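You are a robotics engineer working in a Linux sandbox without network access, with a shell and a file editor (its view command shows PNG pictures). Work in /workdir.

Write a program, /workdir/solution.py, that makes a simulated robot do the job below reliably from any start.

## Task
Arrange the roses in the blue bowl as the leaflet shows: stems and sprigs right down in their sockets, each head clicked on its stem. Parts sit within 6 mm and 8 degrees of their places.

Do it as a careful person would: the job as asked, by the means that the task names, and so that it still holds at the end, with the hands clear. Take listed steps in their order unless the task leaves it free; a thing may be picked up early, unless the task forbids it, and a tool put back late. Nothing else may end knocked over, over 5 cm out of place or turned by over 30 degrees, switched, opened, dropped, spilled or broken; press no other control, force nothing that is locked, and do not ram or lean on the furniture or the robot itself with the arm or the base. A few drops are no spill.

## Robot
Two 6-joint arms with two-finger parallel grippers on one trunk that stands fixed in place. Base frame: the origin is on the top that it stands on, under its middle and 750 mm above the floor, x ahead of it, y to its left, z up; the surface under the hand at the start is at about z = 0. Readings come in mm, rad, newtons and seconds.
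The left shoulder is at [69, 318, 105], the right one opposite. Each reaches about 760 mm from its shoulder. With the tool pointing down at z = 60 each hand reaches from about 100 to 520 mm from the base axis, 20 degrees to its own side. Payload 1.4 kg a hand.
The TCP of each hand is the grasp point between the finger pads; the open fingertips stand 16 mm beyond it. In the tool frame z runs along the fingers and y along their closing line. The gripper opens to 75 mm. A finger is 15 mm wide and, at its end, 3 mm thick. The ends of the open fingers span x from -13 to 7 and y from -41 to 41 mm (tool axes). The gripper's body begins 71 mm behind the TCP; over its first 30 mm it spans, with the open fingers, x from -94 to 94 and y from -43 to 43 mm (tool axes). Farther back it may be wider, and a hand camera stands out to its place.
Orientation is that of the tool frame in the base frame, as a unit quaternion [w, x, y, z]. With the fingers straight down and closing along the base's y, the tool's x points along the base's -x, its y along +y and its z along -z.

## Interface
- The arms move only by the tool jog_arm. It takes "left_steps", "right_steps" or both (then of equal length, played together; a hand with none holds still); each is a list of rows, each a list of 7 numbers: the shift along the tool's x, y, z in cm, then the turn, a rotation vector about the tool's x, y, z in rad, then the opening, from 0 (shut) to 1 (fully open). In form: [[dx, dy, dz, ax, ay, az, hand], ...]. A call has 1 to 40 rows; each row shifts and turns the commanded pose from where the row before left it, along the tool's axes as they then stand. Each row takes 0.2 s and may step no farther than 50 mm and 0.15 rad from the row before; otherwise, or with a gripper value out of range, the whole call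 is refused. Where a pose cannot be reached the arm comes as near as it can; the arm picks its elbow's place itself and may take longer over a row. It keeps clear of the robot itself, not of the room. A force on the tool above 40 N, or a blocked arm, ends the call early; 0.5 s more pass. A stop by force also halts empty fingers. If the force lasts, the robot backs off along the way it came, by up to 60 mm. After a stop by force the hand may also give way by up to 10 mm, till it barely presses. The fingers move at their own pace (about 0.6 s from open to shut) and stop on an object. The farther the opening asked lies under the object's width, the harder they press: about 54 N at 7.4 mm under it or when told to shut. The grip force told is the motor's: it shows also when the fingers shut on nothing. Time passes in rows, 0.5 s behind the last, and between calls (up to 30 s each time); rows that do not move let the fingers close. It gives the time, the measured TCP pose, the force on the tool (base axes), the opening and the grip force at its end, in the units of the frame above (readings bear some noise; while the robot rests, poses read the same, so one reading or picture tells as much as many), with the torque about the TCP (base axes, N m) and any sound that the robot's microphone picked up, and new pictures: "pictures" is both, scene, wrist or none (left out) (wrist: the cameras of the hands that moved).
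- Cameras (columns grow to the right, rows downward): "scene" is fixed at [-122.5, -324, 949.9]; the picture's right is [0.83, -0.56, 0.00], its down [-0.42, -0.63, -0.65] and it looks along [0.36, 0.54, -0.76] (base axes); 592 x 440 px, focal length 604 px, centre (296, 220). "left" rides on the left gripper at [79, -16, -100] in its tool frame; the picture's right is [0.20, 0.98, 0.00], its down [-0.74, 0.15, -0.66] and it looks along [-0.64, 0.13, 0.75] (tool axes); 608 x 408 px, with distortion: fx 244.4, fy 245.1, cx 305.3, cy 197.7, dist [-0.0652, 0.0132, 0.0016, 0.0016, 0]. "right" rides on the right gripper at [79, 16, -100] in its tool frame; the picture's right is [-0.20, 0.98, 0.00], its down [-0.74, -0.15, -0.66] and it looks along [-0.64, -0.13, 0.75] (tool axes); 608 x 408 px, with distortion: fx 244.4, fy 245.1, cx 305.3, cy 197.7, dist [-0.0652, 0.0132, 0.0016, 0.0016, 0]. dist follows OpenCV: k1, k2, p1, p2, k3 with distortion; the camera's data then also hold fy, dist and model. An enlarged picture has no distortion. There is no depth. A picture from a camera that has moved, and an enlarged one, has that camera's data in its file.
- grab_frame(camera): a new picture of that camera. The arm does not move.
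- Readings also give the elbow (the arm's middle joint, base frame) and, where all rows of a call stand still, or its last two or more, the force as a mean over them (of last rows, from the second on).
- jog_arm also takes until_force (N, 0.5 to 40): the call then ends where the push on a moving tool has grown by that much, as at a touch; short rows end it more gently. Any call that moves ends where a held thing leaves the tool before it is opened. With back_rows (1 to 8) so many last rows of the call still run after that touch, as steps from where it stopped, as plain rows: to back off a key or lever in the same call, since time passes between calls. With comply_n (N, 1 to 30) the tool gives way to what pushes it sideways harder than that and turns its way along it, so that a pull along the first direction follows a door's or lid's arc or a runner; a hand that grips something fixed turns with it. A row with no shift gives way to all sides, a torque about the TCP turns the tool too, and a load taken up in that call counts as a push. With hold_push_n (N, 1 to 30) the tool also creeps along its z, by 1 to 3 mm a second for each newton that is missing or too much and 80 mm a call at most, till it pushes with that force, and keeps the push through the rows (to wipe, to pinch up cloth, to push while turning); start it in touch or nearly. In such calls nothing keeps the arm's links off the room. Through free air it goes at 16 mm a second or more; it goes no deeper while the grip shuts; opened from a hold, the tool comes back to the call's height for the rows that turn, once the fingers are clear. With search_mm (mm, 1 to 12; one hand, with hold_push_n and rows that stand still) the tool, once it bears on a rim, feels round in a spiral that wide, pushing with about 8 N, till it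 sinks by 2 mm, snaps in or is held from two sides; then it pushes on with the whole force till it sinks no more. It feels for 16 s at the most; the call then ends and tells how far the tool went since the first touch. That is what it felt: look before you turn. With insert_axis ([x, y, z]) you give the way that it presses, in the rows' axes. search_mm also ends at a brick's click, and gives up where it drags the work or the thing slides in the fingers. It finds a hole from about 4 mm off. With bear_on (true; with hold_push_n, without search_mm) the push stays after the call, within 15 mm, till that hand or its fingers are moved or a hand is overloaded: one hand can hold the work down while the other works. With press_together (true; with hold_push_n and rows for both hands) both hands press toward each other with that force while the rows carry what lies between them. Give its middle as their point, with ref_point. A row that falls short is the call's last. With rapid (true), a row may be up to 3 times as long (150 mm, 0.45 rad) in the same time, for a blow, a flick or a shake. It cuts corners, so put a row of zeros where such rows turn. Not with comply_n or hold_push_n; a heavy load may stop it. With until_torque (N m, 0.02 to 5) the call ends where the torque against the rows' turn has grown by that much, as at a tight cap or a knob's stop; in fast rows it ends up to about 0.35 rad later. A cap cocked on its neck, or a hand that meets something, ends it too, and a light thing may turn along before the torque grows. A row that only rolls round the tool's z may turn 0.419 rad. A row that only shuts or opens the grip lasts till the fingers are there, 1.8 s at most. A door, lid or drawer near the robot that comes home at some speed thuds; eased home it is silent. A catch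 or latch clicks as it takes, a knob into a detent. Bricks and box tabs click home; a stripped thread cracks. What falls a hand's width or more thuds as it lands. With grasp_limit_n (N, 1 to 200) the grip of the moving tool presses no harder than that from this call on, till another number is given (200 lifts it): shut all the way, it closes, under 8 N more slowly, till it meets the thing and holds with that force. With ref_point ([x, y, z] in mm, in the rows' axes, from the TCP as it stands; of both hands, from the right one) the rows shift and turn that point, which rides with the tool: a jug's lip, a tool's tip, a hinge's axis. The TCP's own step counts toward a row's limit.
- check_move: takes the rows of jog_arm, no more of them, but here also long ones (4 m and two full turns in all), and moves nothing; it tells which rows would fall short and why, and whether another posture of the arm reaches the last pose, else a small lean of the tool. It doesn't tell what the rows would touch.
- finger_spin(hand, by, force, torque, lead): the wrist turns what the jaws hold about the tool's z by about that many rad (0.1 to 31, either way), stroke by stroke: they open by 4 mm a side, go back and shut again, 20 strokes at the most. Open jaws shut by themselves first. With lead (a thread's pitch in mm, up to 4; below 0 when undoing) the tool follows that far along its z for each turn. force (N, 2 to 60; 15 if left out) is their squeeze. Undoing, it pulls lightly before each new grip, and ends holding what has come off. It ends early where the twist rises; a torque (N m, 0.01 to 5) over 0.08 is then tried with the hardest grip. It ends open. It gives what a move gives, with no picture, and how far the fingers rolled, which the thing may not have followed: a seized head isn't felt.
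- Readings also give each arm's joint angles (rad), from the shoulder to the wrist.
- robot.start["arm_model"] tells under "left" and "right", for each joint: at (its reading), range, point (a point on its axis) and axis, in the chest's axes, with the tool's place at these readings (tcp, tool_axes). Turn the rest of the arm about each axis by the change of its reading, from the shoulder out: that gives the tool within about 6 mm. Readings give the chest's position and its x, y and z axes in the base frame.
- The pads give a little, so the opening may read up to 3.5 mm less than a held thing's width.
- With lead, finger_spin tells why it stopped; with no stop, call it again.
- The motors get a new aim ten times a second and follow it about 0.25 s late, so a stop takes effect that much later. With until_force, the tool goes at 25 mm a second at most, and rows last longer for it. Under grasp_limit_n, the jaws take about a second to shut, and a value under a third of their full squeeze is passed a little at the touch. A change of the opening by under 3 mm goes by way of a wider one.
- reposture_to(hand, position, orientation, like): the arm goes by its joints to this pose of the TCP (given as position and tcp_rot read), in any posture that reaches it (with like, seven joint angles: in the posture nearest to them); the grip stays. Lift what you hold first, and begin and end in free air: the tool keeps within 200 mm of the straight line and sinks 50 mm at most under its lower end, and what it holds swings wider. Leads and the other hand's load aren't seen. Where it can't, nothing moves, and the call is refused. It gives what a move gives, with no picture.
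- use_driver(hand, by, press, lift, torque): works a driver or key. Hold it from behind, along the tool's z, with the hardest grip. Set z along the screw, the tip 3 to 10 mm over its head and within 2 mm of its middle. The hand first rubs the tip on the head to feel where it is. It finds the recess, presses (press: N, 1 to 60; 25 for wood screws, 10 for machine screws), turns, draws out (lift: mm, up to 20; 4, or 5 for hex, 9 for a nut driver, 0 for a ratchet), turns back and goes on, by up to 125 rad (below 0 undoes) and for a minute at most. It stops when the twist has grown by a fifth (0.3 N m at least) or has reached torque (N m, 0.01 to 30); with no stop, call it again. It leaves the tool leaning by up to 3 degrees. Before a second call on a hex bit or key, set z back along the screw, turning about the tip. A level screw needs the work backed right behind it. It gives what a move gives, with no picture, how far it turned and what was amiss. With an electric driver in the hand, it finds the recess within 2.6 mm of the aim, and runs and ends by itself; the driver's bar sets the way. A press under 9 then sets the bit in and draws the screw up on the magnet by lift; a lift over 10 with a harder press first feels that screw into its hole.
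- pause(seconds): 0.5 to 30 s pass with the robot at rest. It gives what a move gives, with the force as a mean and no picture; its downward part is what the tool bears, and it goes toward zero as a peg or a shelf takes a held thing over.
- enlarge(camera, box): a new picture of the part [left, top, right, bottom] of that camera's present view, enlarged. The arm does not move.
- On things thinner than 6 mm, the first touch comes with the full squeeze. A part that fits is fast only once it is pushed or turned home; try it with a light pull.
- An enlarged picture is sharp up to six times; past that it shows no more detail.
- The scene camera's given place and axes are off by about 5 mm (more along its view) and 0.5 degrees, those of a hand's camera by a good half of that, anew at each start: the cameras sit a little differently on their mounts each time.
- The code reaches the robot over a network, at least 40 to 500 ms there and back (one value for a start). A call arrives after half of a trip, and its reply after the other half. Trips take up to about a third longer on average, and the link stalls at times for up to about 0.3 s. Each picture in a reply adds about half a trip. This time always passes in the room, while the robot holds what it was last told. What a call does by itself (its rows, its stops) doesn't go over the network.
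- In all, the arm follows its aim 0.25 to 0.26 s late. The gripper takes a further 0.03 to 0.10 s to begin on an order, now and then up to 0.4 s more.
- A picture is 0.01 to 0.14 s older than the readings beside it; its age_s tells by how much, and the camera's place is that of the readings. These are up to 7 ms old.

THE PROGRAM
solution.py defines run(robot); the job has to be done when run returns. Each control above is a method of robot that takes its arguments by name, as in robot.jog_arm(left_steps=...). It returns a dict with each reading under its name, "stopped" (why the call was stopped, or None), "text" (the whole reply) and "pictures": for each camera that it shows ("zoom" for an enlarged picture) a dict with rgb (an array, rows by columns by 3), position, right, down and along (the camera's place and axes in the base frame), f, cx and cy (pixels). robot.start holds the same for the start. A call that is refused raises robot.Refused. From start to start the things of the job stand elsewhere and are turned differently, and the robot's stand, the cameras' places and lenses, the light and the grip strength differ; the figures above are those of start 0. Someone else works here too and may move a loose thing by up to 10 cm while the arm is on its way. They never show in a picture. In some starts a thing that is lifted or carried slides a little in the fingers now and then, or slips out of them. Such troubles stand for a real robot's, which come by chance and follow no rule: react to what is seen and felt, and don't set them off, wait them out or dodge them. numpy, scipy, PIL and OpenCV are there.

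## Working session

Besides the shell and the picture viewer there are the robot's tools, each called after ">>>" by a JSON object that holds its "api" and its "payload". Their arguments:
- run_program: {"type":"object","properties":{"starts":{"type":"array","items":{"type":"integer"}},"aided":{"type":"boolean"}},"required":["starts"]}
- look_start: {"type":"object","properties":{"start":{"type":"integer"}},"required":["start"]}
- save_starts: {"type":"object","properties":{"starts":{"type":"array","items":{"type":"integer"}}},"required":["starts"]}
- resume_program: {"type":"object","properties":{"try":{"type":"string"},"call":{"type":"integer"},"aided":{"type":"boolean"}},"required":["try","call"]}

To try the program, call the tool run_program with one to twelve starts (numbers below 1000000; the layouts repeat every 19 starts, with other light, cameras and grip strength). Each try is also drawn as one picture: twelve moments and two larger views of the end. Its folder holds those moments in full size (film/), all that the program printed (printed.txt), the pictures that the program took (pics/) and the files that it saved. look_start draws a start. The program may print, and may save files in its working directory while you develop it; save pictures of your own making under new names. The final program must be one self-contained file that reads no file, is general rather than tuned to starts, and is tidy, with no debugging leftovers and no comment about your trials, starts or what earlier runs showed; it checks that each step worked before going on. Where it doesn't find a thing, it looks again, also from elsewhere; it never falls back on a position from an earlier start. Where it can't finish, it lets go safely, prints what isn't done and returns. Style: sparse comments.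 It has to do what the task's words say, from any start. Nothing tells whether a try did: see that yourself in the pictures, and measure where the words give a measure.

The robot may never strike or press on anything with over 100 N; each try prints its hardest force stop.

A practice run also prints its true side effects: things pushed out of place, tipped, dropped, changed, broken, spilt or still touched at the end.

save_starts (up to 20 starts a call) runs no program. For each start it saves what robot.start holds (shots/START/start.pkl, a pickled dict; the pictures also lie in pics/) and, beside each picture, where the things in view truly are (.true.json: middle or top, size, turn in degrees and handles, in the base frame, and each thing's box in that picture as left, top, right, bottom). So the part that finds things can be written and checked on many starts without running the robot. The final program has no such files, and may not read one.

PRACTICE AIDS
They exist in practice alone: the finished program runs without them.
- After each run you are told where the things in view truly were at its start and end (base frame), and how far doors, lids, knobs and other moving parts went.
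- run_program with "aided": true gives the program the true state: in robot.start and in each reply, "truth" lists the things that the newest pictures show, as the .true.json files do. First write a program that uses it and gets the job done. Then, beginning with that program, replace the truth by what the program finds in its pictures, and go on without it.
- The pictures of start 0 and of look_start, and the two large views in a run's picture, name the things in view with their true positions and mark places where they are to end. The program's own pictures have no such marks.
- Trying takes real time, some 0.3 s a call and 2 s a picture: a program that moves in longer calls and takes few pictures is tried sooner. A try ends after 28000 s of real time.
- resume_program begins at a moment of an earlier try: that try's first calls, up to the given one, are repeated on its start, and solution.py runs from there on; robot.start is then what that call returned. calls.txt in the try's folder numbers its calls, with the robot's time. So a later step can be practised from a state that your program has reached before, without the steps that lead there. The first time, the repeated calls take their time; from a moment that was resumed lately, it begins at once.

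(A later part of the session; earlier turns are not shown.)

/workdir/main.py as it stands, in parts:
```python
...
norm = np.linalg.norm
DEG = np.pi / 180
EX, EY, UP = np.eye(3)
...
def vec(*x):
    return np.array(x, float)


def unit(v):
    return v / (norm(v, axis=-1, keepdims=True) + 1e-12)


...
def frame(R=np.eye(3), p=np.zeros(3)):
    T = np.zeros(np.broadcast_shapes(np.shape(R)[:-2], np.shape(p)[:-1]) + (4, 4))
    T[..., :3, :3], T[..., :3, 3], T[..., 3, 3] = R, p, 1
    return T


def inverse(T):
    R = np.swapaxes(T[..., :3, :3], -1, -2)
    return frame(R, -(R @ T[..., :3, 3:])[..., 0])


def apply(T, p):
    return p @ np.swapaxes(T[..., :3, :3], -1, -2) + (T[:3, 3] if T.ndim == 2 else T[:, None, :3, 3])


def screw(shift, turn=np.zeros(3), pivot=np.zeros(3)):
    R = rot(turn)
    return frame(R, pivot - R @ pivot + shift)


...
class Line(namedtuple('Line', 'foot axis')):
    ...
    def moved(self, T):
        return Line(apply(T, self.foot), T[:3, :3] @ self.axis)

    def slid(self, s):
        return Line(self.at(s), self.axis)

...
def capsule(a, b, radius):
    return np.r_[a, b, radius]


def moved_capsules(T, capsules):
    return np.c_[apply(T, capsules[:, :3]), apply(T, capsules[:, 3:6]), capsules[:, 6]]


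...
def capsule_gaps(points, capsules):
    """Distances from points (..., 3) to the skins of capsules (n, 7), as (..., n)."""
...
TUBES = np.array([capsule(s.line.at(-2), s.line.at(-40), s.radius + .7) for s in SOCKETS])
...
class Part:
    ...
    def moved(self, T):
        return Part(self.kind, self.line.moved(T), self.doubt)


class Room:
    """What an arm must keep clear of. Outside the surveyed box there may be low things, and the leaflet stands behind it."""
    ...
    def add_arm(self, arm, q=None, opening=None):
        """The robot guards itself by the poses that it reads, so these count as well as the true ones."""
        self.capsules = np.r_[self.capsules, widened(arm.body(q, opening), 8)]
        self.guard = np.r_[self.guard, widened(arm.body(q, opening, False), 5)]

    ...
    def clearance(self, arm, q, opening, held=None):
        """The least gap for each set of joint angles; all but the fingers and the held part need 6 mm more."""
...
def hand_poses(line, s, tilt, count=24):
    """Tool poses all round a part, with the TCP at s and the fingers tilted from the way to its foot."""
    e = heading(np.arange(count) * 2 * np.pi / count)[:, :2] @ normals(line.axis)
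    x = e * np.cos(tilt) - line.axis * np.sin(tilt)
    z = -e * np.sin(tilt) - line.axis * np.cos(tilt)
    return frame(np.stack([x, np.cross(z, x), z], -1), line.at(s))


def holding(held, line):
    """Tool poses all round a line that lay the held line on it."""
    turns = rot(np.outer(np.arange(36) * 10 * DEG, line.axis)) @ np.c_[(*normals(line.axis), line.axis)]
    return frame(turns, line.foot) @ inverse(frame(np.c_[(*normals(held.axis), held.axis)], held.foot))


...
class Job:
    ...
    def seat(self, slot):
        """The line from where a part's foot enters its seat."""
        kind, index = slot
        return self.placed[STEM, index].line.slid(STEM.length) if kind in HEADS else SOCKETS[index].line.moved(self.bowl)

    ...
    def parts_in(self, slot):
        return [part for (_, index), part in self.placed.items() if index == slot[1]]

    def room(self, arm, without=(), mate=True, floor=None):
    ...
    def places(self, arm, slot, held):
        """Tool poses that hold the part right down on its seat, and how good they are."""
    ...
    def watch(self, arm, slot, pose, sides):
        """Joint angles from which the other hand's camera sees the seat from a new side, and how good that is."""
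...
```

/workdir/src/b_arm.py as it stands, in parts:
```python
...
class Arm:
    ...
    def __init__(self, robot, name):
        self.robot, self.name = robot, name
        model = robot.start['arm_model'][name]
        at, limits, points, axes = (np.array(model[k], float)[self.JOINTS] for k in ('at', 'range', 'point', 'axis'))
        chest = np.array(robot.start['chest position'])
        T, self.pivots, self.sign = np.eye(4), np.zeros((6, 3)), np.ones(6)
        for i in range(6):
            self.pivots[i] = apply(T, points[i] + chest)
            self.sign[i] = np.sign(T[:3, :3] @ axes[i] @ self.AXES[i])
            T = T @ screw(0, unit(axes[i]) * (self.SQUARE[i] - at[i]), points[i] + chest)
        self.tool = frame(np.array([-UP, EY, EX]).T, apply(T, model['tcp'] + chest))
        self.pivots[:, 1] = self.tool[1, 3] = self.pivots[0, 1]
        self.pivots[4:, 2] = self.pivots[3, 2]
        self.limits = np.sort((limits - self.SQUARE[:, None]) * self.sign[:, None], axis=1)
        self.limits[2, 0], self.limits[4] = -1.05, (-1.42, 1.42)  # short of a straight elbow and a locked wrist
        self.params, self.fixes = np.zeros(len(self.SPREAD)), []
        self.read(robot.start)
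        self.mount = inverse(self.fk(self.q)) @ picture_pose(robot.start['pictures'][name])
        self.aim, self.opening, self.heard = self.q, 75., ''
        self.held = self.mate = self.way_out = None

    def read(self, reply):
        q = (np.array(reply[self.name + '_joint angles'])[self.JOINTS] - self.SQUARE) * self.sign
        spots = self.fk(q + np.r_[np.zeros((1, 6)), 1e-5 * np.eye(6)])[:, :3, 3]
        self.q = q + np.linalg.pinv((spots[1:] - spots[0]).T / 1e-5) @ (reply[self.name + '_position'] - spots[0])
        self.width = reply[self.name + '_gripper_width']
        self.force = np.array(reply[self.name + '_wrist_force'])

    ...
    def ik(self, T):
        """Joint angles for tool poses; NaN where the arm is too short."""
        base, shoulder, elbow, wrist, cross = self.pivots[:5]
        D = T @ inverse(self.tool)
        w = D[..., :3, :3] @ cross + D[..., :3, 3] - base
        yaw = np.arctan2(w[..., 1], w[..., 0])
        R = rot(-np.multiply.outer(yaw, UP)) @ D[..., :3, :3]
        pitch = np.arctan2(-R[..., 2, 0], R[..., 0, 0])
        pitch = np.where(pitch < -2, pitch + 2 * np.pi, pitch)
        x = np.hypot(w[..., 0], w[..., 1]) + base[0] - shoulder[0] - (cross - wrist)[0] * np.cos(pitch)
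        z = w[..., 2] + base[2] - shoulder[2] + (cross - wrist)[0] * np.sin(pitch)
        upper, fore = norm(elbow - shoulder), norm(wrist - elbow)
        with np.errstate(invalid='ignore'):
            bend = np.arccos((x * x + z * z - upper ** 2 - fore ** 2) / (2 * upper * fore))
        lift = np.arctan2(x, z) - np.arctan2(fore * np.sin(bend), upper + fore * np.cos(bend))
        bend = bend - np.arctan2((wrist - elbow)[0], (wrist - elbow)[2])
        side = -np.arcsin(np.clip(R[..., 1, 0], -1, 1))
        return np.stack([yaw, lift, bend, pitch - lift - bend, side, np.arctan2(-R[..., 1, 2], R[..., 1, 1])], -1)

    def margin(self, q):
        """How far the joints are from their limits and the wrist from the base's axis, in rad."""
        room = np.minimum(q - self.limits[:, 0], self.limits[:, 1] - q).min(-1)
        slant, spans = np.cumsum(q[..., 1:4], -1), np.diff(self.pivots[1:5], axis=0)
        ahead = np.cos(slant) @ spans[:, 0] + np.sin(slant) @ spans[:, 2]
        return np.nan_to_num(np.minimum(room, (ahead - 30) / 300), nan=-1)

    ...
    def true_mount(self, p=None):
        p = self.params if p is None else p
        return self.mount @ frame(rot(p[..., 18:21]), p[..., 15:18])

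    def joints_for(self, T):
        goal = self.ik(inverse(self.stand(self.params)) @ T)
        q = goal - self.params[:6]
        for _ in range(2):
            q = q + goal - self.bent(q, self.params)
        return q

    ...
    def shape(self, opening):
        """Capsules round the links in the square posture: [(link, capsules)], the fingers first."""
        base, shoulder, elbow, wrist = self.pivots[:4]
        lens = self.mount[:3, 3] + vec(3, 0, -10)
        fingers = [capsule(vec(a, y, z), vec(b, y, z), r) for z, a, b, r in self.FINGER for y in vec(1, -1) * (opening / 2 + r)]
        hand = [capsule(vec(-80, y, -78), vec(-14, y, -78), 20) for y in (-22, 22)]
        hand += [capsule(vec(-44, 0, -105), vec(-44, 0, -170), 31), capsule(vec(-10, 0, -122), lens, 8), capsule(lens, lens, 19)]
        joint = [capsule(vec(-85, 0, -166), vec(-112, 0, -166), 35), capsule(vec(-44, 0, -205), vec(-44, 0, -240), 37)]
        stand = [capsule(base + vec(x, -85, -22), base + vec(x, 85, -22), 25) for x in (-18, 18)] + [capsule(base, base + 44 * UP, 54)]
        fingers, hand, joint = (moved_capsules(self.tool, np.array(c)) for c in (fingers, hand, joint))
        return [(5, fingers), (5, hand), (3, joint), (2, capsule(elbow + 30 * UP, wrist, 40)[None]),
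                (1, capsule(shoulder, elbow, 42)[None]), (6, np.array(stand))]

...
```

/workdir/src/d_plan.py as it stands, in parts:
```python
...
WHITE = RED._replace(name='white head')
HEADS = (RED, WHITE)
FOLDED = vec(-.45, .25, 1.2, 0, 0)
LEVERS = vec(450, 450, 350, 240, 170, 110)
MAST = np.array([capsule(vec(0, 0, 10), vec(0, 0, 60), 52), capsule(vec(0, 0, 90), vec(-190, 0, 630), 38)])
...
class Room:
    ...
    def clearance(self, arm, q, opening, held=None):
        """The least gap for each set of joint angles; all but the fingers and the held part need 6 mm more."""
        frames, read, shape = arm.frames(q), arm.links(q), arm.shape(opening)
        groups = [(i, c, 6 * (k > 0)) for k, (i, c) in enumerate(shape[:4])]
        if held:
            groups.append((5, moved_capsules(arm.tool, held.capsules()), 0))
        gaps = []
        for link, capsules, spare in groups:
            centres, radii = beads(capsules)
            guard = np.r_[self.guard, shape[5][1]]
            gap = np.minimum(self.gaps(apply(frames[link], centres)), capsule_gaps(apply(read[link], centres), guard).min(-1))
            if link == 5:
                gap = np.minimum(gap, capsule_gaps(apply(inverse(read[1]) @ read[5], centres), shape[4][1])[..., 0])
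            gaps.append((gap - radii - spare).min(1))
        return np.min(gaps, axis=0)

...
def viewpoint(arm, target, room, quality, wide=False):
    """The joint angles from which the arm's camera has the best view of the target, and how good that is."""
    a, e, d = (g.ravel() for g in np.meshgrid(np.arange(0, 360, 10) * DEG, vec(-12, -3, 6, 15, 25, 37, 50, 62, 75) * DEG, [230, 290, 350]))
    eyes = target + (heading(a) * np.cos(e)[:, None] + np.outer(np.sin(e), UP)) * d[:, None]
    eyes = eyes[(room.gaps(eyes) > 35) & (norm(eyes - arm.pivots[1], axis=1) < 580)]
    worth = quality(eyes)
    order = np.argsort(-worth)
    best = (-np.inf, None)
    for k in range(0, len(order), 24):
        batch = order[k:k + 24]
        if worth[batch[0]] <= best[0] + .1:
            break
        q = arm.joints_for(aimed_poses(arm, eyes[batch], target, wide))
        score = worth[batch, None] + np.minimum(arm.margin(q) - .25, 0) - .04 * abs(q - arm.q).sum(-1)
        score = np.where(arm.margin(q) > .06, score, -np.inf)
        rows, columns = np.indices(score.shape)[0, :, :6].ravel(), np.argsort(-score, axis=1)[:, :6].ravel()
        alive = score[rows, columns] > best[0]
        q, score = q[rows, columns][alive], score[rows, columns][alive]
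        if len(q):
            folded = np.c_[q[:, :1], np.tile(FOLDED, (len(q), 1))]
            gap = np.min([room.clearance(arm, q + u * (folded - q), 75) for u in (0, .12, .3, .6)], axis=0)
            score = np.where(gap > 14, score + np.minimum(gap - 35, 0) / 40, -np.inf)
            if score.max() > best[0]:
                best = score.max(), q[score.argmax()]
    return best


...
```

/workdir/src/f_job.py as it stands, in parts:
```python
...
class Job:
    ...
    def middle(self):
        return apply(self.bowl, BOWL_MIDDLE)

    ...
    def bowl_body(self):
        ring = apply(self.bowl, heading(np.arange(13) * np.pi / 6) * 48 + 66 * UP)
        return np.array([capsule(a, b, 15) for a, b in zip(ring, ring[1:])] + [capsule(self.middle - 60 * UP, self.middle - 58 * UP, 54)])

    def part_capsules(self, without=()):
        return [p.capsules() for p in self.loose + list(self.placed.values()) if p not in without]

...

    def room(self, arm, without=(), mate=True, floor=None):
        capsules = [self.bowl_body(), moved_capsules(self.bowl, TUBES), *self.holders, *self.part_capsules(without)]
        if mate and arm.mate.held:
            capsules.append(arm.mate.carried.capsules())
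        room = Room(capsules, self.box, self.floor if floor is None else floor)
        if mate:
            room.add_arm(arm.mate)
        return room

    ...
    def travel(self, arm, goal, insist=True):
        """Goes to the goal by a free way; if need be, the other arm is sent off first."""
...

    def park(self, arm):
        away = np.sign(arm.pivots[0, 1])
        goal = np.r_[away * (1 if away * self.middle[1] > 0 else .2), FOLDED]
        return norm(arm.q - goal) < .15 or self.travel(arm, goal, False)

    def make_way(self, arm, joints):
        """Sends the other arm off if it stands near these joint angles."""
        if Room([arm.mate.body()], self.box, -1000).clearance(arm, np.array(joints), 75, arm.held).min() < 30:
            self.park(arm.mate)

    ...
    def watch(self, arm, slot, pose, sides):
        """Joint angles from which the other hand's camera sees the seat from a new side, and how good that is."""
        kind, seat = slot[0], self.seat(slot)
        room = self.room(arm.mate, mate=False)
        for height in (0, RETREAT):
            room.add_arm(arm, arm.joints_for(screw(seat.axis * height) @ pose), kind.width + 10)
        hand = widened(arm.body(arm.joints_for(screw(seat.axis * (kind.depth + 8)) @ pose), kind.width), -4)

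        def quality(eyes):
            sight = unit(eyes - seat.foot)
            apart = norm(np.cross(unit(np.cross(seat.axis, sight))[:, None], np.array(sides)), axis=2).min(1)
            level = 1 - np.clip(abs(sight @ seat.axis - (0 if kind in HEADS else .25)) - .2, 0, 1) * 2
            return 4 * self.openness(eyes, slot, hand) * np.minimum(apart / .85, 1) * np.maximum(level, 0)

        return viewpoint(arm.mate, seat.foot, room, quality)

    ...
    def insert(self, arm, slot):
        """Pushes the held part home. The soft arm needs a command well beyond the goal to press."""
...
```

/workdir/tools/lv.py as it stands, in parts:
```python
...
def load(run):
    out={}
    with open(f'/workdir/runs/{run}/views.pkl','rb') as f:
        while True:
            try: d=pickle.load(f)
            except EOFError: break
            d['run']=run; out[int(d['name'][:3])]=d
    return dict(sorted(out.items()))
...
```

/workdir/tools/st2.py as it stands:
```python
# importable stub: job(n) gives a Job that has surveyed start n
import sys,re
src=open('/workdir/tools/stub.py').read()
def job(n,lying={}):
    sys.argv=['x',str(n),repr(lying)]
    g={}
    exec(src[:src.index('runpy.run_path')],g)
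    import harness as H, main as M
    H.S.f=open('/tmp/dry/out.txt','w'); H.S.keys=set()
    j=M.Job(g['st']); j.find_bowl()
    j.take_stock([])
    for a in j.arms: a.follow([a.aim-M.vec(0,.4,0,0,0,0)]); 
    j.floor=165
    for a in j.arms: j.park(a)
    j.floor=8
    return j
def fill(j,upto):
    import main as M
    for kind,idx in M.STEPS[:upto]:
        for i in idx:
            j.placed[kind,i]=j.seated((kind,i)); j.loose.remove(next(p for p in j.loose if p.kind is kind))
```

```bash
cd /workdir && sed -n '/396 563s/,/443 625s/p' /tmp/dry/out.txt | cut -c1-220 | head -40; ls /tmp/dry | tr '\n' ' '
```

```text
[396 563s cpu26] seated white head 3
[396 563s cpu26] plan white head [330. 104.   8.] 0.46 right 44.00 4
[398 566s cpu27] route right [83.95 10.56] 32 5
[404 578s cpu27] grip 49
[405 580s cpu28] stage 4 right 17.77 -inf
[405 580s cpu28] route ends right [ 10.55 -30.54] [ 1.53  0.67 -0.64  0.59  0.81  0.04]
[405 580s cpu28] route ends right [ 10.55 -30.54] [ 1.53  0.67 -0.64  0.59  0.81  0.04]
[405 580s cpu28] route ends right [ 10.55 -30.54] [ 1.53  0.67 -0.64  0.59  0.81  0.04]
[405 580s cpu28] TROUBLE no free way for the right arm
[407 582s cpu29] stage 4 right 18.89 -inf
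[407 582s cpu29] route ends right [ 10.55 -30.54] [ 1.53  0.67 -0.64  0.59  0.81  0.04]
[407 582s cpu29] route ends right [ 10.55 -30.54] [ 1.53  0.67 -0.64  0.59  0.81  0.04]
[407 582s cpu29] route ends right [ 10.55 -30.54] [ 1.53  0.67 -0.64  0.59  0.81  0.04]
[407 582s cpu29] TROUBLE no free way for the right arm
[409 583s cpu30] stage 4 right 16.32 -inf
[409 583s cpu30] route ends right [ 10.55 -17.58] [ 1.5   0.64 -0.6   0.58  0.67 -0.1 ]
[409 583s cpu30] route ends right [ 10.55 -17.58] [ 1.5   0.64 -0.6   0.58  0.67 -0.1 ]
[409 583s cpu30] route ends right [ 10.55 -17.58] [ 1.5   0.64 -0.6   0.58  0.67 -0.1 ]
[409 583s cpu30] TROUBLE no free way for the right arm
[411 585s cpu30] put down Line(foot=array([252.23, 149.49,   9.  ]), axis=array([0., 0., 1.])) 0 2.40
[411 585s cpu31] route right [10.55 17.8 ] 39 3
[418 599s cpu31] plan white head [252.23 149.49   9.  ] 0.25 right 52.00 4
[424 605s cpu31] grip 49
[425 607s cpu33] stage 4 right 19.41 -inf
[425 607s cpu33] route right [12.07 21.  ] 12 2
[428 615s cpu33]   sight 0 [(0, 0.0), (50, 0.0)] [(0, 0.0), (50, 0.0)]
[428 615s cpu33]   sight 1 [] []
[429 615s cpu33]   sight 2 [(0, 0.0), (50, 0.0)] [(0, 0.0), (50, 0.0)]
[429 615s cpu34] TROUBLE the white head does not show over its seat
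[432 617s cpu36] stage 4 right 18.76 -inf
[432 617s cpu36] route ends right [ 21.   -20.15] [ 1.54  0.54 -0.31  0.19  0.81 -0.1 ]
[432 617s cpu36] route ends right [ 21.   -20.15] [ 1.54  0.54 -0.31  0.19  0.81 -0.1 ]
[432 617s cpu36] route ends right [ 21.   -20.15] [ 1.54  0.54 -0.31  0.19  0.81 -0.1 ]
[432 617s cpu36] TROUBLE no free way for the right arm
[434 619s cpu38] stage 4 right 16.75 -inf
[434 619s cpu38] route ends right [ 21.   -20.15] [ 1.54  0.54 -0.31  0.19  0.81 -0.1 ]
[434 619s cpu38] route ends right [ 21.   -20.15] [ 1.54  0.54 -0.31  0.19  0.81 -0.1 ]
[434 619s cpu38] route ends right [ 21.   -20.15] [ 1.54  0.54 -0.31  0.19  0.81 -0.1 ]
[434 619s cpu38] TROUBLE no free way for the right arm
[436 621s cpu40] stage 4 right 18.89 -inf
fail405.png fail407.png fail409.png fail432.png fail434.png fail457.png job056.pkl job081.pkl job109.pkl job136.pkl job163.pkl job187.pkl job213.pkl job235.pkl job257.pkl job283.pkl job306.pkl job329.pkl job352.pkl job373.pkl job396.pkl job407.pkl job409.pkl job411.pkl job432.pkl job434.pkl job436.pkl job443.pkl out.txt v views.pkl 
```

```bash
cd /workdir && cat > /tmp/m3.py <<'EOF'
import sys; sys.path[:0]=['/workdir','/workdir/tools']
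from st2 import *; from main import *
for n in (6,1,0,3):
  j=job(n); fill(j,4); slot=(WHITE,4); seat=j.seat(slot); print(j.bowl[:3,3])
  for arm in j.arms:
    for tilt in (20,28,36,44,52,60,70):
        T=hand_poses(Line(0*UP,UP),28,tilt*DEG)[0]
        poses,sc=j.places(arm,slot,Line(0*UP,UP).moved(inverse(T))); o=[]
        for k in np.flatnonzero(sc>0):
            q=arm.joints_for(np.array([screw(seat.axis*d)@poses[k] for d in (0,52)]))
            r=Room([],j.box,-1000); r.add_arm(arm.mate); g=r.clearance(arm,q,60).min()
            own=unit(np.cross(seat.axis,(poses[k]@arm.true_mount())[:3,3]-seat.foot))
            o.append('%d:%.0f,g%.0f,w%.1f'%(k,sc[k],g,j.watch(arm,slot,poses[k],[own])[0]))
        if o: print(' ',arm.name[0],tilt,' '.join(o))
EOF
python3 /tmp/m3.py; python3 - <<'EOF'
import json
for n in range(19):
    T=json.load(open(f'/workdir/shots/{n}/pics/000_scene.true.json'))['things']; stm=[t['centre'] for t in T if t['name']=='rose stem']; print(n,(min(x[0] for x in stm)+75,stm[0][1]-155),end='; ')
EOF
```

```text
[267. 256.   0.]
  r 44 5:13,g-79,w-inf 6:19,g-66,w-inf 7:15,g-53,w-inf 8:16,g-40,w-inf 9:12,g-29,w-inf
  r 52 3:12,g-80,w-inf 4:17,g-82,w-inf 5:20,g-75,w-inf 6:19,g-57,w-inf 7:16,g-39,w-inf 8:16,g-25,w-inf 9:20,g-26,w-inf 10:20,g-28,w-inf 11:20,g-30,w-inf
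  r 60 3:8,g-66,w-inf 4:16,g-63,w-inf 5:20,g-53,w-inf 6:17,g-39,w-inf 7:17,g-31,w-inf 8:17,g-29,w-inf 9:20,g-30,w-inf 10:20,g-29,w-inf 11:20,g-26,w-inf 12:20,g-20,w-inf
  r 70 4:3,g-48,w-inf 5:14,g-44,w-inf 6:19,g-39,w-inf 7:17,g-35,w-inf 8:19,g-33,w-inf 9:20,g-29,w-inf 10:17,g-22,w-inf 11:17,g-15,w-inf 12:15,g-7,w-inf 13:16,g1,w-inf
[317. 256.   0.]
  r 44 4:8,g-57,w-inf 5:20,g-42,w-inf 6:17,g-27,w-inf 7:15,g-12,w-inf 8:17,g1,w-inf 9:10,g12,w-inf
  r 52 2:10,g-63,w-inf 3:16,g-62,w-inf 4:19,g-48,w-inf 5:20,g-32,w-inf 6:17,g-14,w-inf 7:16,g2,w-inf 8:16,g18,w-inf 9:20,g19,w-inf 10:20,g18,w-inf 11:10,g18,w-inf
  r 60 2:6,g-70,w-inf 3:16,g-54,w-inf 4:19,g-36,w-0.8 5:20,g-19,w-inf 6:17,g-1,w-inf 7:17,g17,w-inf 8:17,g18,w-inf 9:20,g18,w-inf 10:20,g19,w-inf 11:20,g23,w-inf 12:9,g28,w-inf
  r 70 1:0,g-60,w-0.8 2:11,g-43,w-0.6 3:17,g-29,w-0.4 4:20,g-16,w-0.3 5:20,g1,w-0.5 6:19,g9,w-0.7 7:17,g13,w-inf 8:19,g15,w-inf 9:20,g19,w-inf 10:17,g25,w-inf 11:17,g32,w-inf 12:14,g40,w-inf
[317. 206.   0.]
  l 20 6:1,g97,w3.8 7:5,g95,w3.6 8:10,g95,w3.1 9:10,g85,w2.4 10:6,g69,w2.0 11:6,g55,w2.6 12:9,g41,w3.2 13:10,g31,w3.7 14:8,g27,w3.9 15:7,g30,w3.9 16:11,g38,w3.9 17:4,g50,w3.9
  l 28 24:1,g97,w3.8 25:7,g94,w3.6 26:5,g93,w3.1 27:4,g93,w2.5 28:2,g75,w2.0 29:1,g55,w2.6 30:2,g37,w3.2 31:2,g23,w3.7 32:3,g15,w3.9 33:3,g15,w3.9 34:7,g22,w3.9 35:2,g36,w3.9
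  l 36 25:4,g93,w3.7 26:3,g90,w3.1 34:4,g9,w3.9
  l 44 26:2,g80,w3.1
  r 36 4:13,g-33,w-inf 5:20,g-20,w-inf 6:17,g-8,w-inf 7:14,g3,w-inf 8:16,g14,w-inf 9:20,g20,w-inf 10:7,g15,w-inf
  r 44 2:18,g-57,w-inf 3:14,g-46,w-inf 4:17,g-29,w-inf 5:20,g-13,w0.5 6:17,g3,w-0.6 7:15,g17,w-0.5 8:17,g23,w-0.6 9:20,g20,w-inf 10:20,g19,w-inf 11:20,g20,w-inf
  r 52 2:9,g-56,w-inf 3:16,g-39,w0.6 4:19,g-20,w0.8 5:20,g-2,w0.8 6:17,g15,w0.4 7:16,g24,w-0.1 8:16,g23,w-0.3 9:20,g23,w-0.5 10:20,g25,w-0.7 11:20,g29,w-inf 12:20,g34,w-inf
  r 60 2:5,g-36,w0.8 3:16,g-18,w0.6 4:19,g-1,w1.2 5:20,g16,w1.0 6:17,g23,w0.7 7:17,g23,w0.3 8:17,g25,w-0.1 9:20,g28,w-0.2 10:20,g33,w-0.4 11:20,g39,w-0.6 12:20,g46,w-0.8 13:20,g52,w-inf
  r 70 2:11,g-0,w0.8 3:16,g10,w0.6 4:20,g15,w1.2 5:20,g18,w1.0 6:19,g21,w0.8 7:17,g25,w0.6 8:19,g31,w0.3 9:20,g38,w-0.1 10:17,g46,w-0.2 11:17,g53,w-0.3 12:15,g61,w-0.5 13:17,g69,w-0.7
[317. 206.   0.]
  l 20 6:1,g96,w3.8 7:6,g95,w3.6 8:10,g95,w3.0 9:10,g84,w2.4 10:6,g68,w2.0 11:6,g54,w2.7 12:9,g40,w3.3 13:10,g30,w3.7 14:7,g27,w3.9 15:7,g30,w3.9 16:11,g38,w3.9 17:4,g51,w3.9
  l 28 24:1,g96,w3.8 25:7,g94,w3.6 26:5,g93,w3.1 27:4,g92,w2.4 28:2,g74,w2.1 29:1,g54,w2.6 30:2,g36,w3.2 31:2,g22,w3.7 32:3,g14,w3.9 33:3,g14,w3.9 34:7,g23,w3.9 35:2,g36,w3.9
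  l 36 25:4,g93,w3.6 26:3,g90,w3.1 34:4,g9,w3.9
  l 44 26:2,g80,w3.1
  r 36 4:13,g-34,w-inf 5:20,g-21,w-inf 6:17,g-8,w-inf 7:14,g3,w-inf 8:15,g13,w-inf 9:20,g20,w-inf 10:7,g15,w-inf
  r 44 2:18,g-57,w-inf 3:14,g-46,w-inf 4:17,g-29,w-inf 5:20,g-13,w0.5 6:19,g3,w-0.6 7:15,g17,w-0.4 8:16,g23,w-0.6 9:20,g20,w-inf 10:20,g19,w-inf 11:20,g20,w-inf
  r 52 2:9,g-56,w-inf 3:16,g-39,w0.6 4:17,g-21,w0.9 5:20,g-2,w0.8 6:17,g15,w0.4 7:16,g24,w-0.1 8:17,g23,w-0.3 9:20,g23,w-0.4 10:20,g25,w-0.6 11:20,g29,w-inf 12:20,g34,w-inf
  r 60 2:5,g-37,w0.8 3:16,g-18,w0.6 4:19,g-1,w1.2 5:20,g16,w1.0 6:17,g23,w0.8 7:17,g23,w0.4 8:17,g25,w-0.1 9:20,g28,w-0.2 10:20,g33,w-0.3 11:20,g39,w-0.5 12:20,g45,w-0.7 13:20,g52,w-inf
  r 70 2:11,g0,w0.8 3:16,g10,w0.6 4:20,g15,w1.2 5:20,g18,w1.0 6:19,g21,w0.8 7:17,g25,w0.6 8:19,g31,w0.3 9:20,g38,w-0.1 10:17,g46,w-0.2 11:17,g53,w-0.3 12:15,g61,w-0.5 13:16,g69,w-0.7
0 (317.0, 206.0); 1 (317.0, 256.0); 2 (317.0, 256.0); 3 (317.0, 206.0); 4 (317.0, 256.0); 5 (317.0, 206.0); 6 (267.0, 256.0); 7 (317.0, 206.0); 8 (317.0, 206.0); 9 (267.0, 206.0); 10 (317.0, 206.0); 11 (317.0, 206.0); 12 (317.0, 206.0); 13 (267.0, 206.0); 14 (317.0, 206.0); 15 (317.0, 206.0); 16 (317.0, 206.0); 17 (317.0, 206.0); 18 (317.0, 206.0); 
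```

```bash
cd /workdir && cat > /tmp/m3.py <<'EOF'
import sys; sys.path[:0]=['/workdir','/workdir/tools']
from st2 import *; from main import *
for n in (6,1,9,0):
  j=job(n); fill(j,4); slot=(WHITE,4); seat=j.seat(slot); print(j.bowl[:3,3])
  for arm in j.arms[:1]:
    for tilt in (-70,-60,-52,-44,-36,-28,-20,-10,0,10,20,28):
        T=hand_poses(Line(0*UP,UP),28,tilt*DEG)[0]
        poses,sc=j.places(arm,slot,Line(0*UP,UP).moved(inverse(T))); o=[]
        ks=np.flatnonzero(sc>0)
        for k in ks[np.argsort(-sc[ks])][:2]:
            q=arm.joints_for(np.array([screw(seat.axis*d)@poses[k] for d in (0,52)]))
            own=unit(np.cross(seat.axis,(poses[k]@arm.true_mount())[:3,3]-seat.foot))
            o.append('%d:%.0f,w%.1f %s'%(k,sc[k],j.watch(arm,slot,poses[k],[own])[0],q[1].round(2)))
        if o: print(' ',arm.name[0],tilt,len(ks),' '.join(o))
EOF
python3 /tmp/m3.py; grep -h ' bowl ' runs/011_*/out.txt | cut -c1-80
```

```text
[267. 256.   0.]
[317. 256.   0.]
  l 0 6 21:1,w3.9 [-0.26 -0.69  0.27  1.49 -0.13 -0.75] 22:1,w3.9 [-0.2  -0.72  0.28  1.49 -0.1  -0.87]
  l 10 13 13:5,w3.8 [-0.79 -0.76  0.34  1.42 -0.33  0.22] 12:5,w3.3 [-0.82 -0.75  0.34  1.43 -0.32  0.36]
[267. 206.   0.]
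[317. 206.   0.]
  l -20 2 26:2,w3.3 [ 0.04 -0.78  0.43  1.47  0.36 -1.35] 27:0,w3.7 [ 0.07 -0.86  0.48  1.44  0.38 -1.51]
  l -10 3 26:2,w2.7 [-0.34 -0.79  0.39  1.46  0.01 -1.69] 25:2,w3.3 [-0.33 -0.74  0.35  1.47  0.01 -1.51]
  l 10 11 13:7,w3.8 [-1.09 -0.6   0.28  1.43 -0.48 -0.06] 12:6,w3.3 [-1.11 -0.6   0.29  1.43 -0.46  0.09]
  l 20 12 16:11,w3.9 [-1.2  -0.72  0.38  1.38 -0.71 -0.62] 8:10,w3.1 [-1.01 -0.71  0.34  1.4  -0.18  0.88]
  l 28 12 25:7,w3.6 [-0.75 -0.74  0.34  1.42  0.11  1.26] 34:7,w3.9 [-1.36 -0.79  0.46  1.36 -0.88 -0.7 ]
[2 0s cpu1] bowl [322.98 206.56   0.  ] -0.10
[2 0s cpu1] bowl [310.52 244.79   0.  ] -0.09
[2 0s cpu1] bowl [309.77 251.63   0.  ] 0.08
[2 0s cpu1] bowl [326.59 211.88   0.  ] -0.15
[2 0s cpu1] bowl [326.01 258.17   0.  ] -0.15
[3 0s cpu2] bowl [334.3  217.77   0.  ] -0.55
[2 0s cpu1] bowl [263.12 261.1    0.  ] -0.12
[2 0s cpu1] bowl [311.69 192.52  -0.  ] -0.16
```

```bash
cd /workdir && cat > /tmp/m4.py <<'EOF'
import sys; sys.path[:0]=['/workdir','/workdir/tools']
from st2 import *; from main import *
for n in (6,9,1):
  j=job(n); fill(j,4); slot=(WHITE,4); seat=j.seat(slot); print(j.bowl[:3,3], seat)
  arm=j.arms[0]; room=j.room(arm,j.parts_in(slot),mate=False); lim=arm.limits.copy(); lim[4]=(-1.54,1.54)
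  for tilt in (-60,-44,-28,-14,0,14,28,36,44,60):
        T=hand_poses(Line(0*UP,UP),28,tilt*DEG)[0]
        poses=holding(Line(0*UP,UP).moved(inverse(T)),seat.slid(-9))
        q=np.array([arm.joints_for(frame(p=seat.axis*d)@poses) for d in (-12,0,20,36)])
        m=np.nan_to_num(np.minimum(q-lim[:,0],lim[:,1]-q).min(-1).min(0),nan=-1); q=np.nan_to_num(q)
        c=np.min([room.clearance(arm,x,59) for x in q[1:]],axis=0)
        sl=np.cumsum(q[...,1:4],-1); sp=np.diff(arm.pivots[1:5],axis=0); ah=(np.cos(sl)@sp[:,0]+np.sin(sl)@sp[:,2]).min(0)+20
        ks=np.argsort(-np.minimum(m*100,c))[:2]
        print('  ',tilt,' | '.join('m%.2f c%.0f r%.0f %s'%(m[k],c[k],ah[k],q[3,k].round(2)) for k in ks))
EOF
python3 /tmp/m4.py
```

```text
[267. 256.   0.] Line(foot=array([178.3 , 256.  , 174.69]), axis=array([-0.5 ,  0.  ,  0.87]))
   -60 m-0.45 c-25 r197 [ 0.2  -0.14  0.26  1.98  0.35 -0.09] | m-0.45 c-27 r189 [ 0.34 -0.16  0.31  1.99  0.43 -0.05]
   -44 m-0.35 c-8 r160 [ 0.19 -0.32  0.24  1.89  0.32 -0.2 ] | m-0.35 c-11 r166 [ 0.04 -0.29  0.2   1.89  0.23 -0.22]
   -28 m-0.23 c4 r123 [-0.03 -0.48  0.22  1.77  0.16 -0.34] | m-0.23 c8 r116 [ 0.12 -0.51  0.25  1.77  0.25 -0.34]
   -14 m-0.12 c16 r78 [-0.03 -0.69  0.29  1.65  0.11 -0.54] | m-0.12 c14 r85 [-0.19 -0.66  0.27  1.66  0.03 -0.52]
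   0 m-0.05 c23 r34 [-0.31 -0.89  0.37  1.59 -0.15 -1.14] | m-0.05 c22 r40 [-0.4  -0.86  0.35  1.59 -0.2  -1.05]
   14 m-0.12 c11 r47 [-1.45 -0.83  0.39  1.66 -0.55 -0.07] | m-0.13 c10 r47 [-1.44 -0.83  0.39  1.66 -0.59 -0.23]
   28 m0.06 c24 r9 [-0.59 -1.04  0.45  1.48  0.14  1.06] | m0.03 c25 r6 [-1.35 -1.05  0.46  1.5  -0.41  0.33]
   36 m-0.41 c27 r45 [ 0.08 -0.74  0.32  1.94  0.47  2.46] | m-0.43 c29 r52 [-0.08 -0.71  0.29  1.94  0.38  2.46]
   44 m-0.67 c28 r79 [-0.03 -0.57  0.25  2.06  0.36  2.72] | m-0.68 c25 r85 [-0.18 -0.54  0.22  2.06  0.27  2.7 ]
   60 m-0.79 c17 r169 [-0.95 -0.18  0.19  2.31 -0.2   2.77] | m-0.80 c23 r171 [-1.06 -0.16  0.24  2.33 -0.26  2.76]
[267. 206.   0.] Line(foot=array([178.3 , 206.  , 174.69]), axis=array([-0.5 ,  0.  ,  0.87]))
   -60 m-0.35 c-26 r164 [ 0.2  -0.28  0.44  1.89  0.65 -0.29] | m-0.36 c-27 r179 [ 0.07 -0.23  0.35  1.89  0.56 -0.32]
   -44 m-0.24 c-14 r129 [ 0.14 -0.47  0.39  1.78  0.55 -0.54] | m-0.24 c-8 r144 [ 0.   -0.41  0.32  1.78  0.46 -0.54]
   -28 m-0.11 c2 r93 [-0.05 -0.65  0.37  1.65  0.36 -0.86] | m-0.11 c1 r79 [ 0.09 -0.72  0.42  1.65  0.44 -0.9 ]
   -14 m0.01 c16 r31 [-0.42 -0.96  0.47  1.52  0.03 -1.76] | m-0.00 c14 r43 [-0.39 -0.89  0.44  1.54  0.05 -1.56]
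   0 m-0.11 c25 r111 [-1.15 -0.56  0.25  1.65 -0.47 -0.92] | m-0.11 c29 r105 [-1.12 -0.59  0.26  1.65 -0.47 -1.06]
   14 m-0.02 c22 r97 [-1.52 -0.67  0.37  1.55 -0.53  0.03] | m-0.02 c16 r96 [-1.51 -0.66  0.37  1.56 -0.57 -0.14]
   28 m0.14 c24 r55 [-1.44 -0.89  0.46  1.4  -0.39  0.38] | m0.13 c25 r55 [-1.55 -0.89  0.47  1.41 -0.53  0.14]
   36 m0.24 c25 r34 [-1.25 -1.02  0.52  1.3  -0.2   0.58] | m0.22 c25 r33 [-1.53 -1.02  0.54  1.32 -0.49  0.23]
   44 m0.32 c26 r12 [-1.3  -1.17  0.61  1.19 -0.27  0.45] | m0.25 c25 r19 [-0.57 -1.1   0.56  1.28  0.4   1.04]
   60 m-0.54 c24 r98 [-0.01 -0.51  0.34  2.06  0.73  2.6 ] | m-0.55 c22 r112 [-0.14 -0.45  0.28  2.06  0.64  2.58]
[317. 256.   0.] Line(foot=array([228.3 , 256.  , 174.69]), axis=array([-0.5 ,  0.  ,  0.87]))
   -60 m-0.38 c-7 r186 [ 0.69 -0.13  0.51  1.92  0.82 -0.08] | m-0.38 c-18 r201 [ 0.59 -0.09  0.41  1.92  0.74 -0.09]
   -44 m-0.25 c-10 r169 [ 0.59 -0.3   0.39  1.79  0.68 -0.32] | m-0.26 c0 r155 [ 0.71 -0.35  0.47  1.79  0.76 -0.34]
   -28 m-0.11 c4 r130 [ 0.53 -0.51  0.39  1.65  0.56 -0.58] | m-0.12 c1 r140 [ 0.42 -0.46  0.32  1.65  0.49 -0.53]
   -14 m0.01 c14 r96 [ 0.36 -0.68  0.4   1.52  0.37 -0.87] | m0.01 c15 r105 [ 0.27 -0.64  0.35  1.52  0.31 -0.78]
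   0 m0.11 c22 r93 [-0.24 -0.7   0.34  1.42 -0.12 -0.73] | m0.11 c22 r98 [-0.3  -0.68  0.33  1.42 -0.15 -0.61]
   14 m0.25 c25 r72 [-0.67 -0.84  0.45  1.29 -0.37 -0.17] | m0.25 c24 r73 [-0.68 -0.84  0.45  1.28 -0.33 -0.  ]
   28 m0.27 c25 r46 [-0.16 -0.97  0.52  1.27  0.35  1.05] | m0.34 c25 r41 [-0.25 -1.02  0.55  1.2   0.24  0.81]
   36 m0.23 c25 r35 [ 0.28 -1.04  0.58  1.3   0.74  1.19] | m0.37 c22 r26 [ 0.13 -1.13  0.64  1.15  0.58  0.86]
   44 m0.14 c-5 r14 [ 0.77 -1.15  0.67  1.39  1.1   1.21] | m-0.11 c15 r28 [ 0.82 -0.99  0.61  1.64  1.14  1.67]
   60 m-0.89 c8 r180 [-0.01 -0.16  0.06  2.16  0.31  2.95] | m-0.90 c12 r173 [ 0.1  -0.19  0.11  2.16  0.4   2.96]
```

```bash
cd /workdir && cat > tools/ed.py <<'EOF'
def sub(path, *pairs):
    path='/workdir/'+path
    s=open(path).read()
    for a,b in zip(pairs[::2],pairs[1::2]):
        if isinstance(a,tuple):
            assert s.count(a[0])==1,(path,a,s.count(a[0])); i=s.index(a[0]); j=s.index(a[1],i) if a[1] else len(s); s=s[:i]+b+s[j:]
        else:
            assert s.count(a)==1,(path,a,s.count(a)); s=s.replace(a,b)
    open(path,'w').write(s)
EOF
python3 - <<'EOF'
import sys; sys.path.insert(0,'/workdir/tools')
from ed import sub
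sub('src/b_arm.py','(ahead - 30) / 300','(ahead + 5) / 250','(-1.42, 1.42)','(-1.48, 1.48)',
 "(1, capsule(shoulder, elbow, 42)[None])","(1, capsule(shoulder, elbow, 42)[None])")
sub('src/d_plan.py',
"FOLDED = vec(-.45, .25, 1.2, 0, 0)\n","FOLDED, PARKED = vec(-.45, .25, 1.2, 0, 0), vec(0, -.15, 1.1, 0, 0)\n",
"        gaps = []\n","""        elbow = shape[4][1][:, 3:6]
        gaps = [capsule_gaps(apply(read[1], elbow)[:, 0], self.guard).min(-1) - 48]
""",
"[230, 290, 350]","[170, 230, 290, 350]",
"            gap = np.min([room.clearance(arm, q + u * (folded - q), 75) for u in (0, .12, .3, .6)], axis=0)\n",
"            gap = np.min([room.clearance(arm, q + u * (folded - q), 75) + 80 * u for u in (0, .12, .3, .6)], axis=0)\n")
sub('src/f_job.py',
("    def park(self","    def make_way"),'''    def parked(self, arm):
        away = np.sign(arm.pivots[0, 1])
        return np.r_[away * (1.2 if away * self.middle[1] > 0 else .2), PARKED]

    def park(self, arm):
        return norm(arm.q - self.parked(arm)) < .15 or self.travel(arm, self.parked(arm), False)

''',
"""        if mate:
            room.add_arm(arm.mate)
""","""        room.add_arm(arm.mate, None if mate else self.parked(arm.mate))
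""",
"""        room = self.room(arm.mate, mate=False)
""","""        room = Room(self.obstacles(), self.box)
""",
("    def room(self","        if mate and"),'''    def obstacles(self, without=()):
        return [self.bowl_body(), moved_capsules(self.bowl, TUBES), *self.holders, *self.part_capsules(without)]

    def room(self, arm, without=(), mate=True, floor=None):
        """The room of an arm, with the other arm where it is or, without mate, parked."""
        capsules = self.obstacles(without)
''')
EOF
./build.sh; cat > /tmp/m3.py <<'EOF'
import sys; sys.path[:0]=['/workdir','/workdir/tools']
from st2 import *; from main import *
for n in (6,9,1):
  j=job(n); fill(j,4); slot=(WHITE,4); seat=j.seat(slot); print(j.bowl[:3,3])
  for arm in j.arms:
    for tilt in (20,28,36,44,52,60,70):
        T=hand_poses(Line(0*UP,UP),28,tilt*DEG)[0]
        poses,sc=j.places(arm,slot,Line(0*UP,UP).moved(inverse(T))); o=[]
        for k in np.flatnonzero(sc>0)[::1+(arm.name=='left')]:
            own=unit(np.cross(seat.axis,(poses[k]@arm.true_mount())[:3,3]-seat.foot))
            o.append('%d:%.0f,w%.1f'%(k,sc[k],j.watch(arm,slot,poses[k],[own])[0]))
        if o: print(' ',arm.name[0],tilt,' '.join(o))
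EOF
python3 /tmp/m3.py
```

```text
[267. 256.   0.]
  r 52 11:3,w-inf
  r 60 9:5,w-inf 10:13,w-inf 11:18,w-inf 12:12,w-inf
  r 70 7:2,w-inf 8:7,w-inf 9:12,w-inf 10:15,w-inf 11:17,w-inf 12:15,w-inf 13:16,w-inf
[267. 206.   0.]
  l 28 26:1,w3.2
  l 36 25:4,w3.7 27:3,w2.5
  r 36 7:1,w-inf 8:5,w-inf 9:14,w-inf 10:9,w-inf
  r 44 3:3,w-inf 4:3,w-inf 5:5,w-inf 6:7,w-0.7 7:10,w-0.6 8:16,w-0.6 9:20,w-inf 10:20,w-inf 11:20,w-inf 12:12,w-inf
  r 52 2:8,w-0.6 3:7,w-0.7 4:10,w-0.2 5:15,w0.1 6:17,w0.2 7:16,w0.0 8:17,w-0.6 9:20,w-0.7 10:20,w-inf 11:20,w-inf 12:20,w-inf 13:12,w-inf
  r 60 2:1,w-0.5 3:4,w1.9 4:10,w-0.2 5:20,w0.2 6:17,w0.2 7:17,w0.1 8:17,w-0.6 9:20,w-0.6 10:20,w-inf 11:20,w-inf 12:20,w-inf 13:20,w-inf
  r 70 5:3,w0.2 6:18,w0.3 7:17,w0.1 8:19,w-0.6 9:20,w-0.6 10:17,w-inf 11:17,w-inf 12:14,w-inf 13:16,w-inf 14:16,w-inf
[317. 256.   0.]
  l 20 8:2,w3.1 10:8,w2.2 12:10,w3.2 14:8,w3.9 16:11,w3.9 18:10,w3.9
  l 28 27:1,w2.5 29:4,w2.7 31:2,w3.7 33:2,w3.9 35:4,w3.9
  l 36 30:1,w3.2
  r 52 9:3,w1.1 10:9,w0.8 11:10,w0.4
  r 60 7:2,w1.3 8:7,w1.3 9:15,w1.1 10:20,w0.9 11:20,w0.4 12:9,w-inf
  r 70 6:6,w1.4 7:13,w1.3 8:19,w1.3 9:20,w1.1 10:17,w0.9 11:17,w0.4 12:14,w-0.0
```

```bash
cd /workdir && cat > /tmp/m4.py <<'EOF'
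import sys,inspect,textwrap; sys.path[:0]=['/workdir','/workdir/tools']
from st2 import *; from main import *; import main
src=textwrap.dedent(inspect.getsource(Arm.ik)).replace("np.arctan2(w[..., 1], w[..., 0])","np.arctan2(-w[..., 1], -w[..., 0])").replace("x = np.hypot","x = -np.hypot")
g=dict(vars(main)); exec(src,g)
for n in (6,9):
  j=job(n); fill(j,4); slot=(WHITE,4); seat=j.seat(slot); print(j.bowl[:3,3], seat)
  arm=j.arms[0]; room=j.room(arm,j.parts_in(slot),mate=False); lim=arm.limits.copy(); lim[4]=(-1.54,1.54); arm.ik=lambda T:g['ik'](arm,T)
  for tilt in (20,28,36,44,52,60,70):
        T=hand_poses(Line(0*UP,UP),28,tilt*DEG)[0]
        poses=holding(Line(0*UP,UP).moved(inverse(T)),seat.slid(-9))
        q=np.array([arm.joints_for(frame(p=seat.axis*d)@poses) for d in (-12,0,20,36)])
        m=np.nan_to_num(np.minimum(q-lim[:,0],lim[:,1]-q).min(-1).min(0),nan=-1); q=np.nan_to_num(q)
        c=np.min([room.clearance(arm,x,59) for x in q[1:]],axis=0)
        sl=np.cumsum(q[...,1:4],-1); sp=np.diff(arm.pivots[1:5],axis=0); ah=(np.cos(sl)@sp[:,0]+np.sin(sl)@sp[:,2]).max(0)+20
        ks=np.argsort(-np.minimum(m*100,c))[:2]
        print('  ',tilt,' | '.join('m%.2f c%.0f r%.0f %s'%(m[k],c[k],ah[k],q[[0,3],k].round(2).ravel()) for k in ks))
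EOF
python3 /tmp/m4.py
```

```text
[267. 256.   0.] Line(foot=array([178.3 , 256.  , 174.69]), axis=array([-0.5 ,  0.  ,  0.87]))
   20 m-0.60 c-1 r-59 [ 2.   -1.2   0.52  2.14  0.66  0.47  1.62 -1.11  0.32  1.98  0.57  0.02] | m-0.60 c8 r-60 [ 2.03 -1.2   0.51  2.14  0.61  0.32  1.66 -1.1   0.31  2.01  0.52 -0.1 ]
   28 m-0.39 c-22 r-69 [ 1.64 -1.33  0.58  1.92  0.88  0.67  1.3  -1.27  0.4   1.74  0.7   0.25] | m-0.39 c-23 r-64 [ 1.6  -1.31  0.6   1.92  0.93  0.82  1.23 -1.27  0.42  1.71  0.74  0.35]
   36 m0.14 c6 r-4 [-1.59 -1.28  0.75  1.4  -0.84 -0.26 -0.15 -1.29  0.59  1.28  0.34  0.68] | m0.18 c-9 r-8 [ 0.55 -1.33  0.77  1.34  0.83  1.01  0.13 -1.32  0.6   1.3   0.5   0.67]
   44 m0.10 c-4 r-29 [-1.69 -1.43  0.78  1.37 -0.82 -0.06 -0.95 -1.38  0.63  1.22 -0.19  0.41] | m0.03 c-8 r-21 [-1.24 -1.51  0.85  1.15 -0.56  0.15 -0.58 -1.43  0.67  1.17  0.04  0.45]
   52 m-0.04 c-7 r-59 [-2.06 -1.51  0.69  1.58 -0.83 -0.02 -1.69 -1.4   0.56  1.41 -0.54  0.27] | m-0.19 c-2 r-64 [-2.23 -1.46  0.62  1.72 -0.81 -0.09 -1.93 -1.34  0.49  1.55 -0.6   0.19]
   60 m-0.21 c-19 r-90 [-2.33 -1.55  0.57  1.75 -0.74  0.04 -2.14 -1.41  0.45  1.62 -0.59  0.2 ] | m-0.23 c-3 r-165 [ 1.79 -1.76  0.45  1.76  0.59 -0.3   1.64 -1.61  0.33  1.7   0.46 -0.37]
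   70 m-0.28 c0 r-190 [ 1.91 -1.82  0.37  1.79  0.5  -0.38  1.79 -1.67  0.27  1.72  0.38 -0.43] | m-0.34 c-23 r-129 [-2.59 -1.59  0.41  1.88 -0.6   0.09 -2.49 -1.43  0.32  1.78 -0.53  0.16]
[267. 206.   0.] Line(foot=array([178.3 , 206.  , 174.69]), axis=array([-0.5 ,  0.  ,  0.87]))
   20 m-0.68 c15 r-110 [ 1.81 -1.32  0.42  2.22  0.63  0.24  1.6  -1.2   0.22  2.15  0.56 -0.01] | m-0.69 c5 r-109 [ 1.79 -1.32  0.43  2.22  0.68  0.39  1.58 -1.2   0.23  2.14  0.61  0.14]
   28 m-0.56 c-12 r-124 [ 1.64 -1.43  0.44  2.1   0.81  0.46  1.45 -1.32  0.25  2.01  0.71  0.23] | m-0.56 c-19 r-119 [ 1.61 -1.43  0.47  2.1   0.87  0.62  1.41 -1.32  0.28  1.99  0.77  0.37]
   36 m-0.40 c-41 r-134 [ 1.52 -1.56  0.48  1.94  0.89  0.35  1.35 -1.44  0.31  1.85  0.76  0.17] | m-0.41 c-42 r-107 [ 1.4  -1.52  0.58  1.94  1.06  0.85  1.19 -1.44  0.41  1.79  0.93  0.55]
   44 m-0.16 c-20 r-100 [ 1.23 -1.66  0.69  1.69  1.14  0.67  1.03 -1.58  0.52  1.56  0.97  0.43] | m-0.20 c-24 r-86 [ 1.19 -1.6   0.72  1.74  1.19  0.91  0.96 -1.54  0.55  1.55  1.01  0.58]
   52 m-0.22 c-23 r-70 [ 0.99 -1.75  0.85  1.41  1.23  0.65  0.75 -1.67  0.69  1.29  1.01  0.44] | m-0.30 c-13 r-87 [ 1.06 -1.83  0.82  1.4   1.17  0.45  0.85 -1.72  0.66  1.32  0.98  0.31]
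   60 m0.01 c-14 r-21 [-2.29 -1.49  0.87  1.42 -1.16 -0.24 -1.29 -1.49  0.8   0.99 -0.26  0.43] | m-0.18 c-24 r-29 [-2.51 -1.41  0.78  1.71 -1.15 -0.48 -2.   -1.4   0.7   1.23 -0.77  0.17]
   70 m-0.32 c-21 r-92 [-2.8  -1.56  0.56  1.86 -0.92 -0.18 -2.71 -1.4   0.46  1.72 -0.86 -0.08] | m-0.18 c-34 r-77 [-2.66 -1.61  0.66  1.71 -0.99 -0.11 -2.52 -1.46  0.56  1.53 -0.88  0.05]
```

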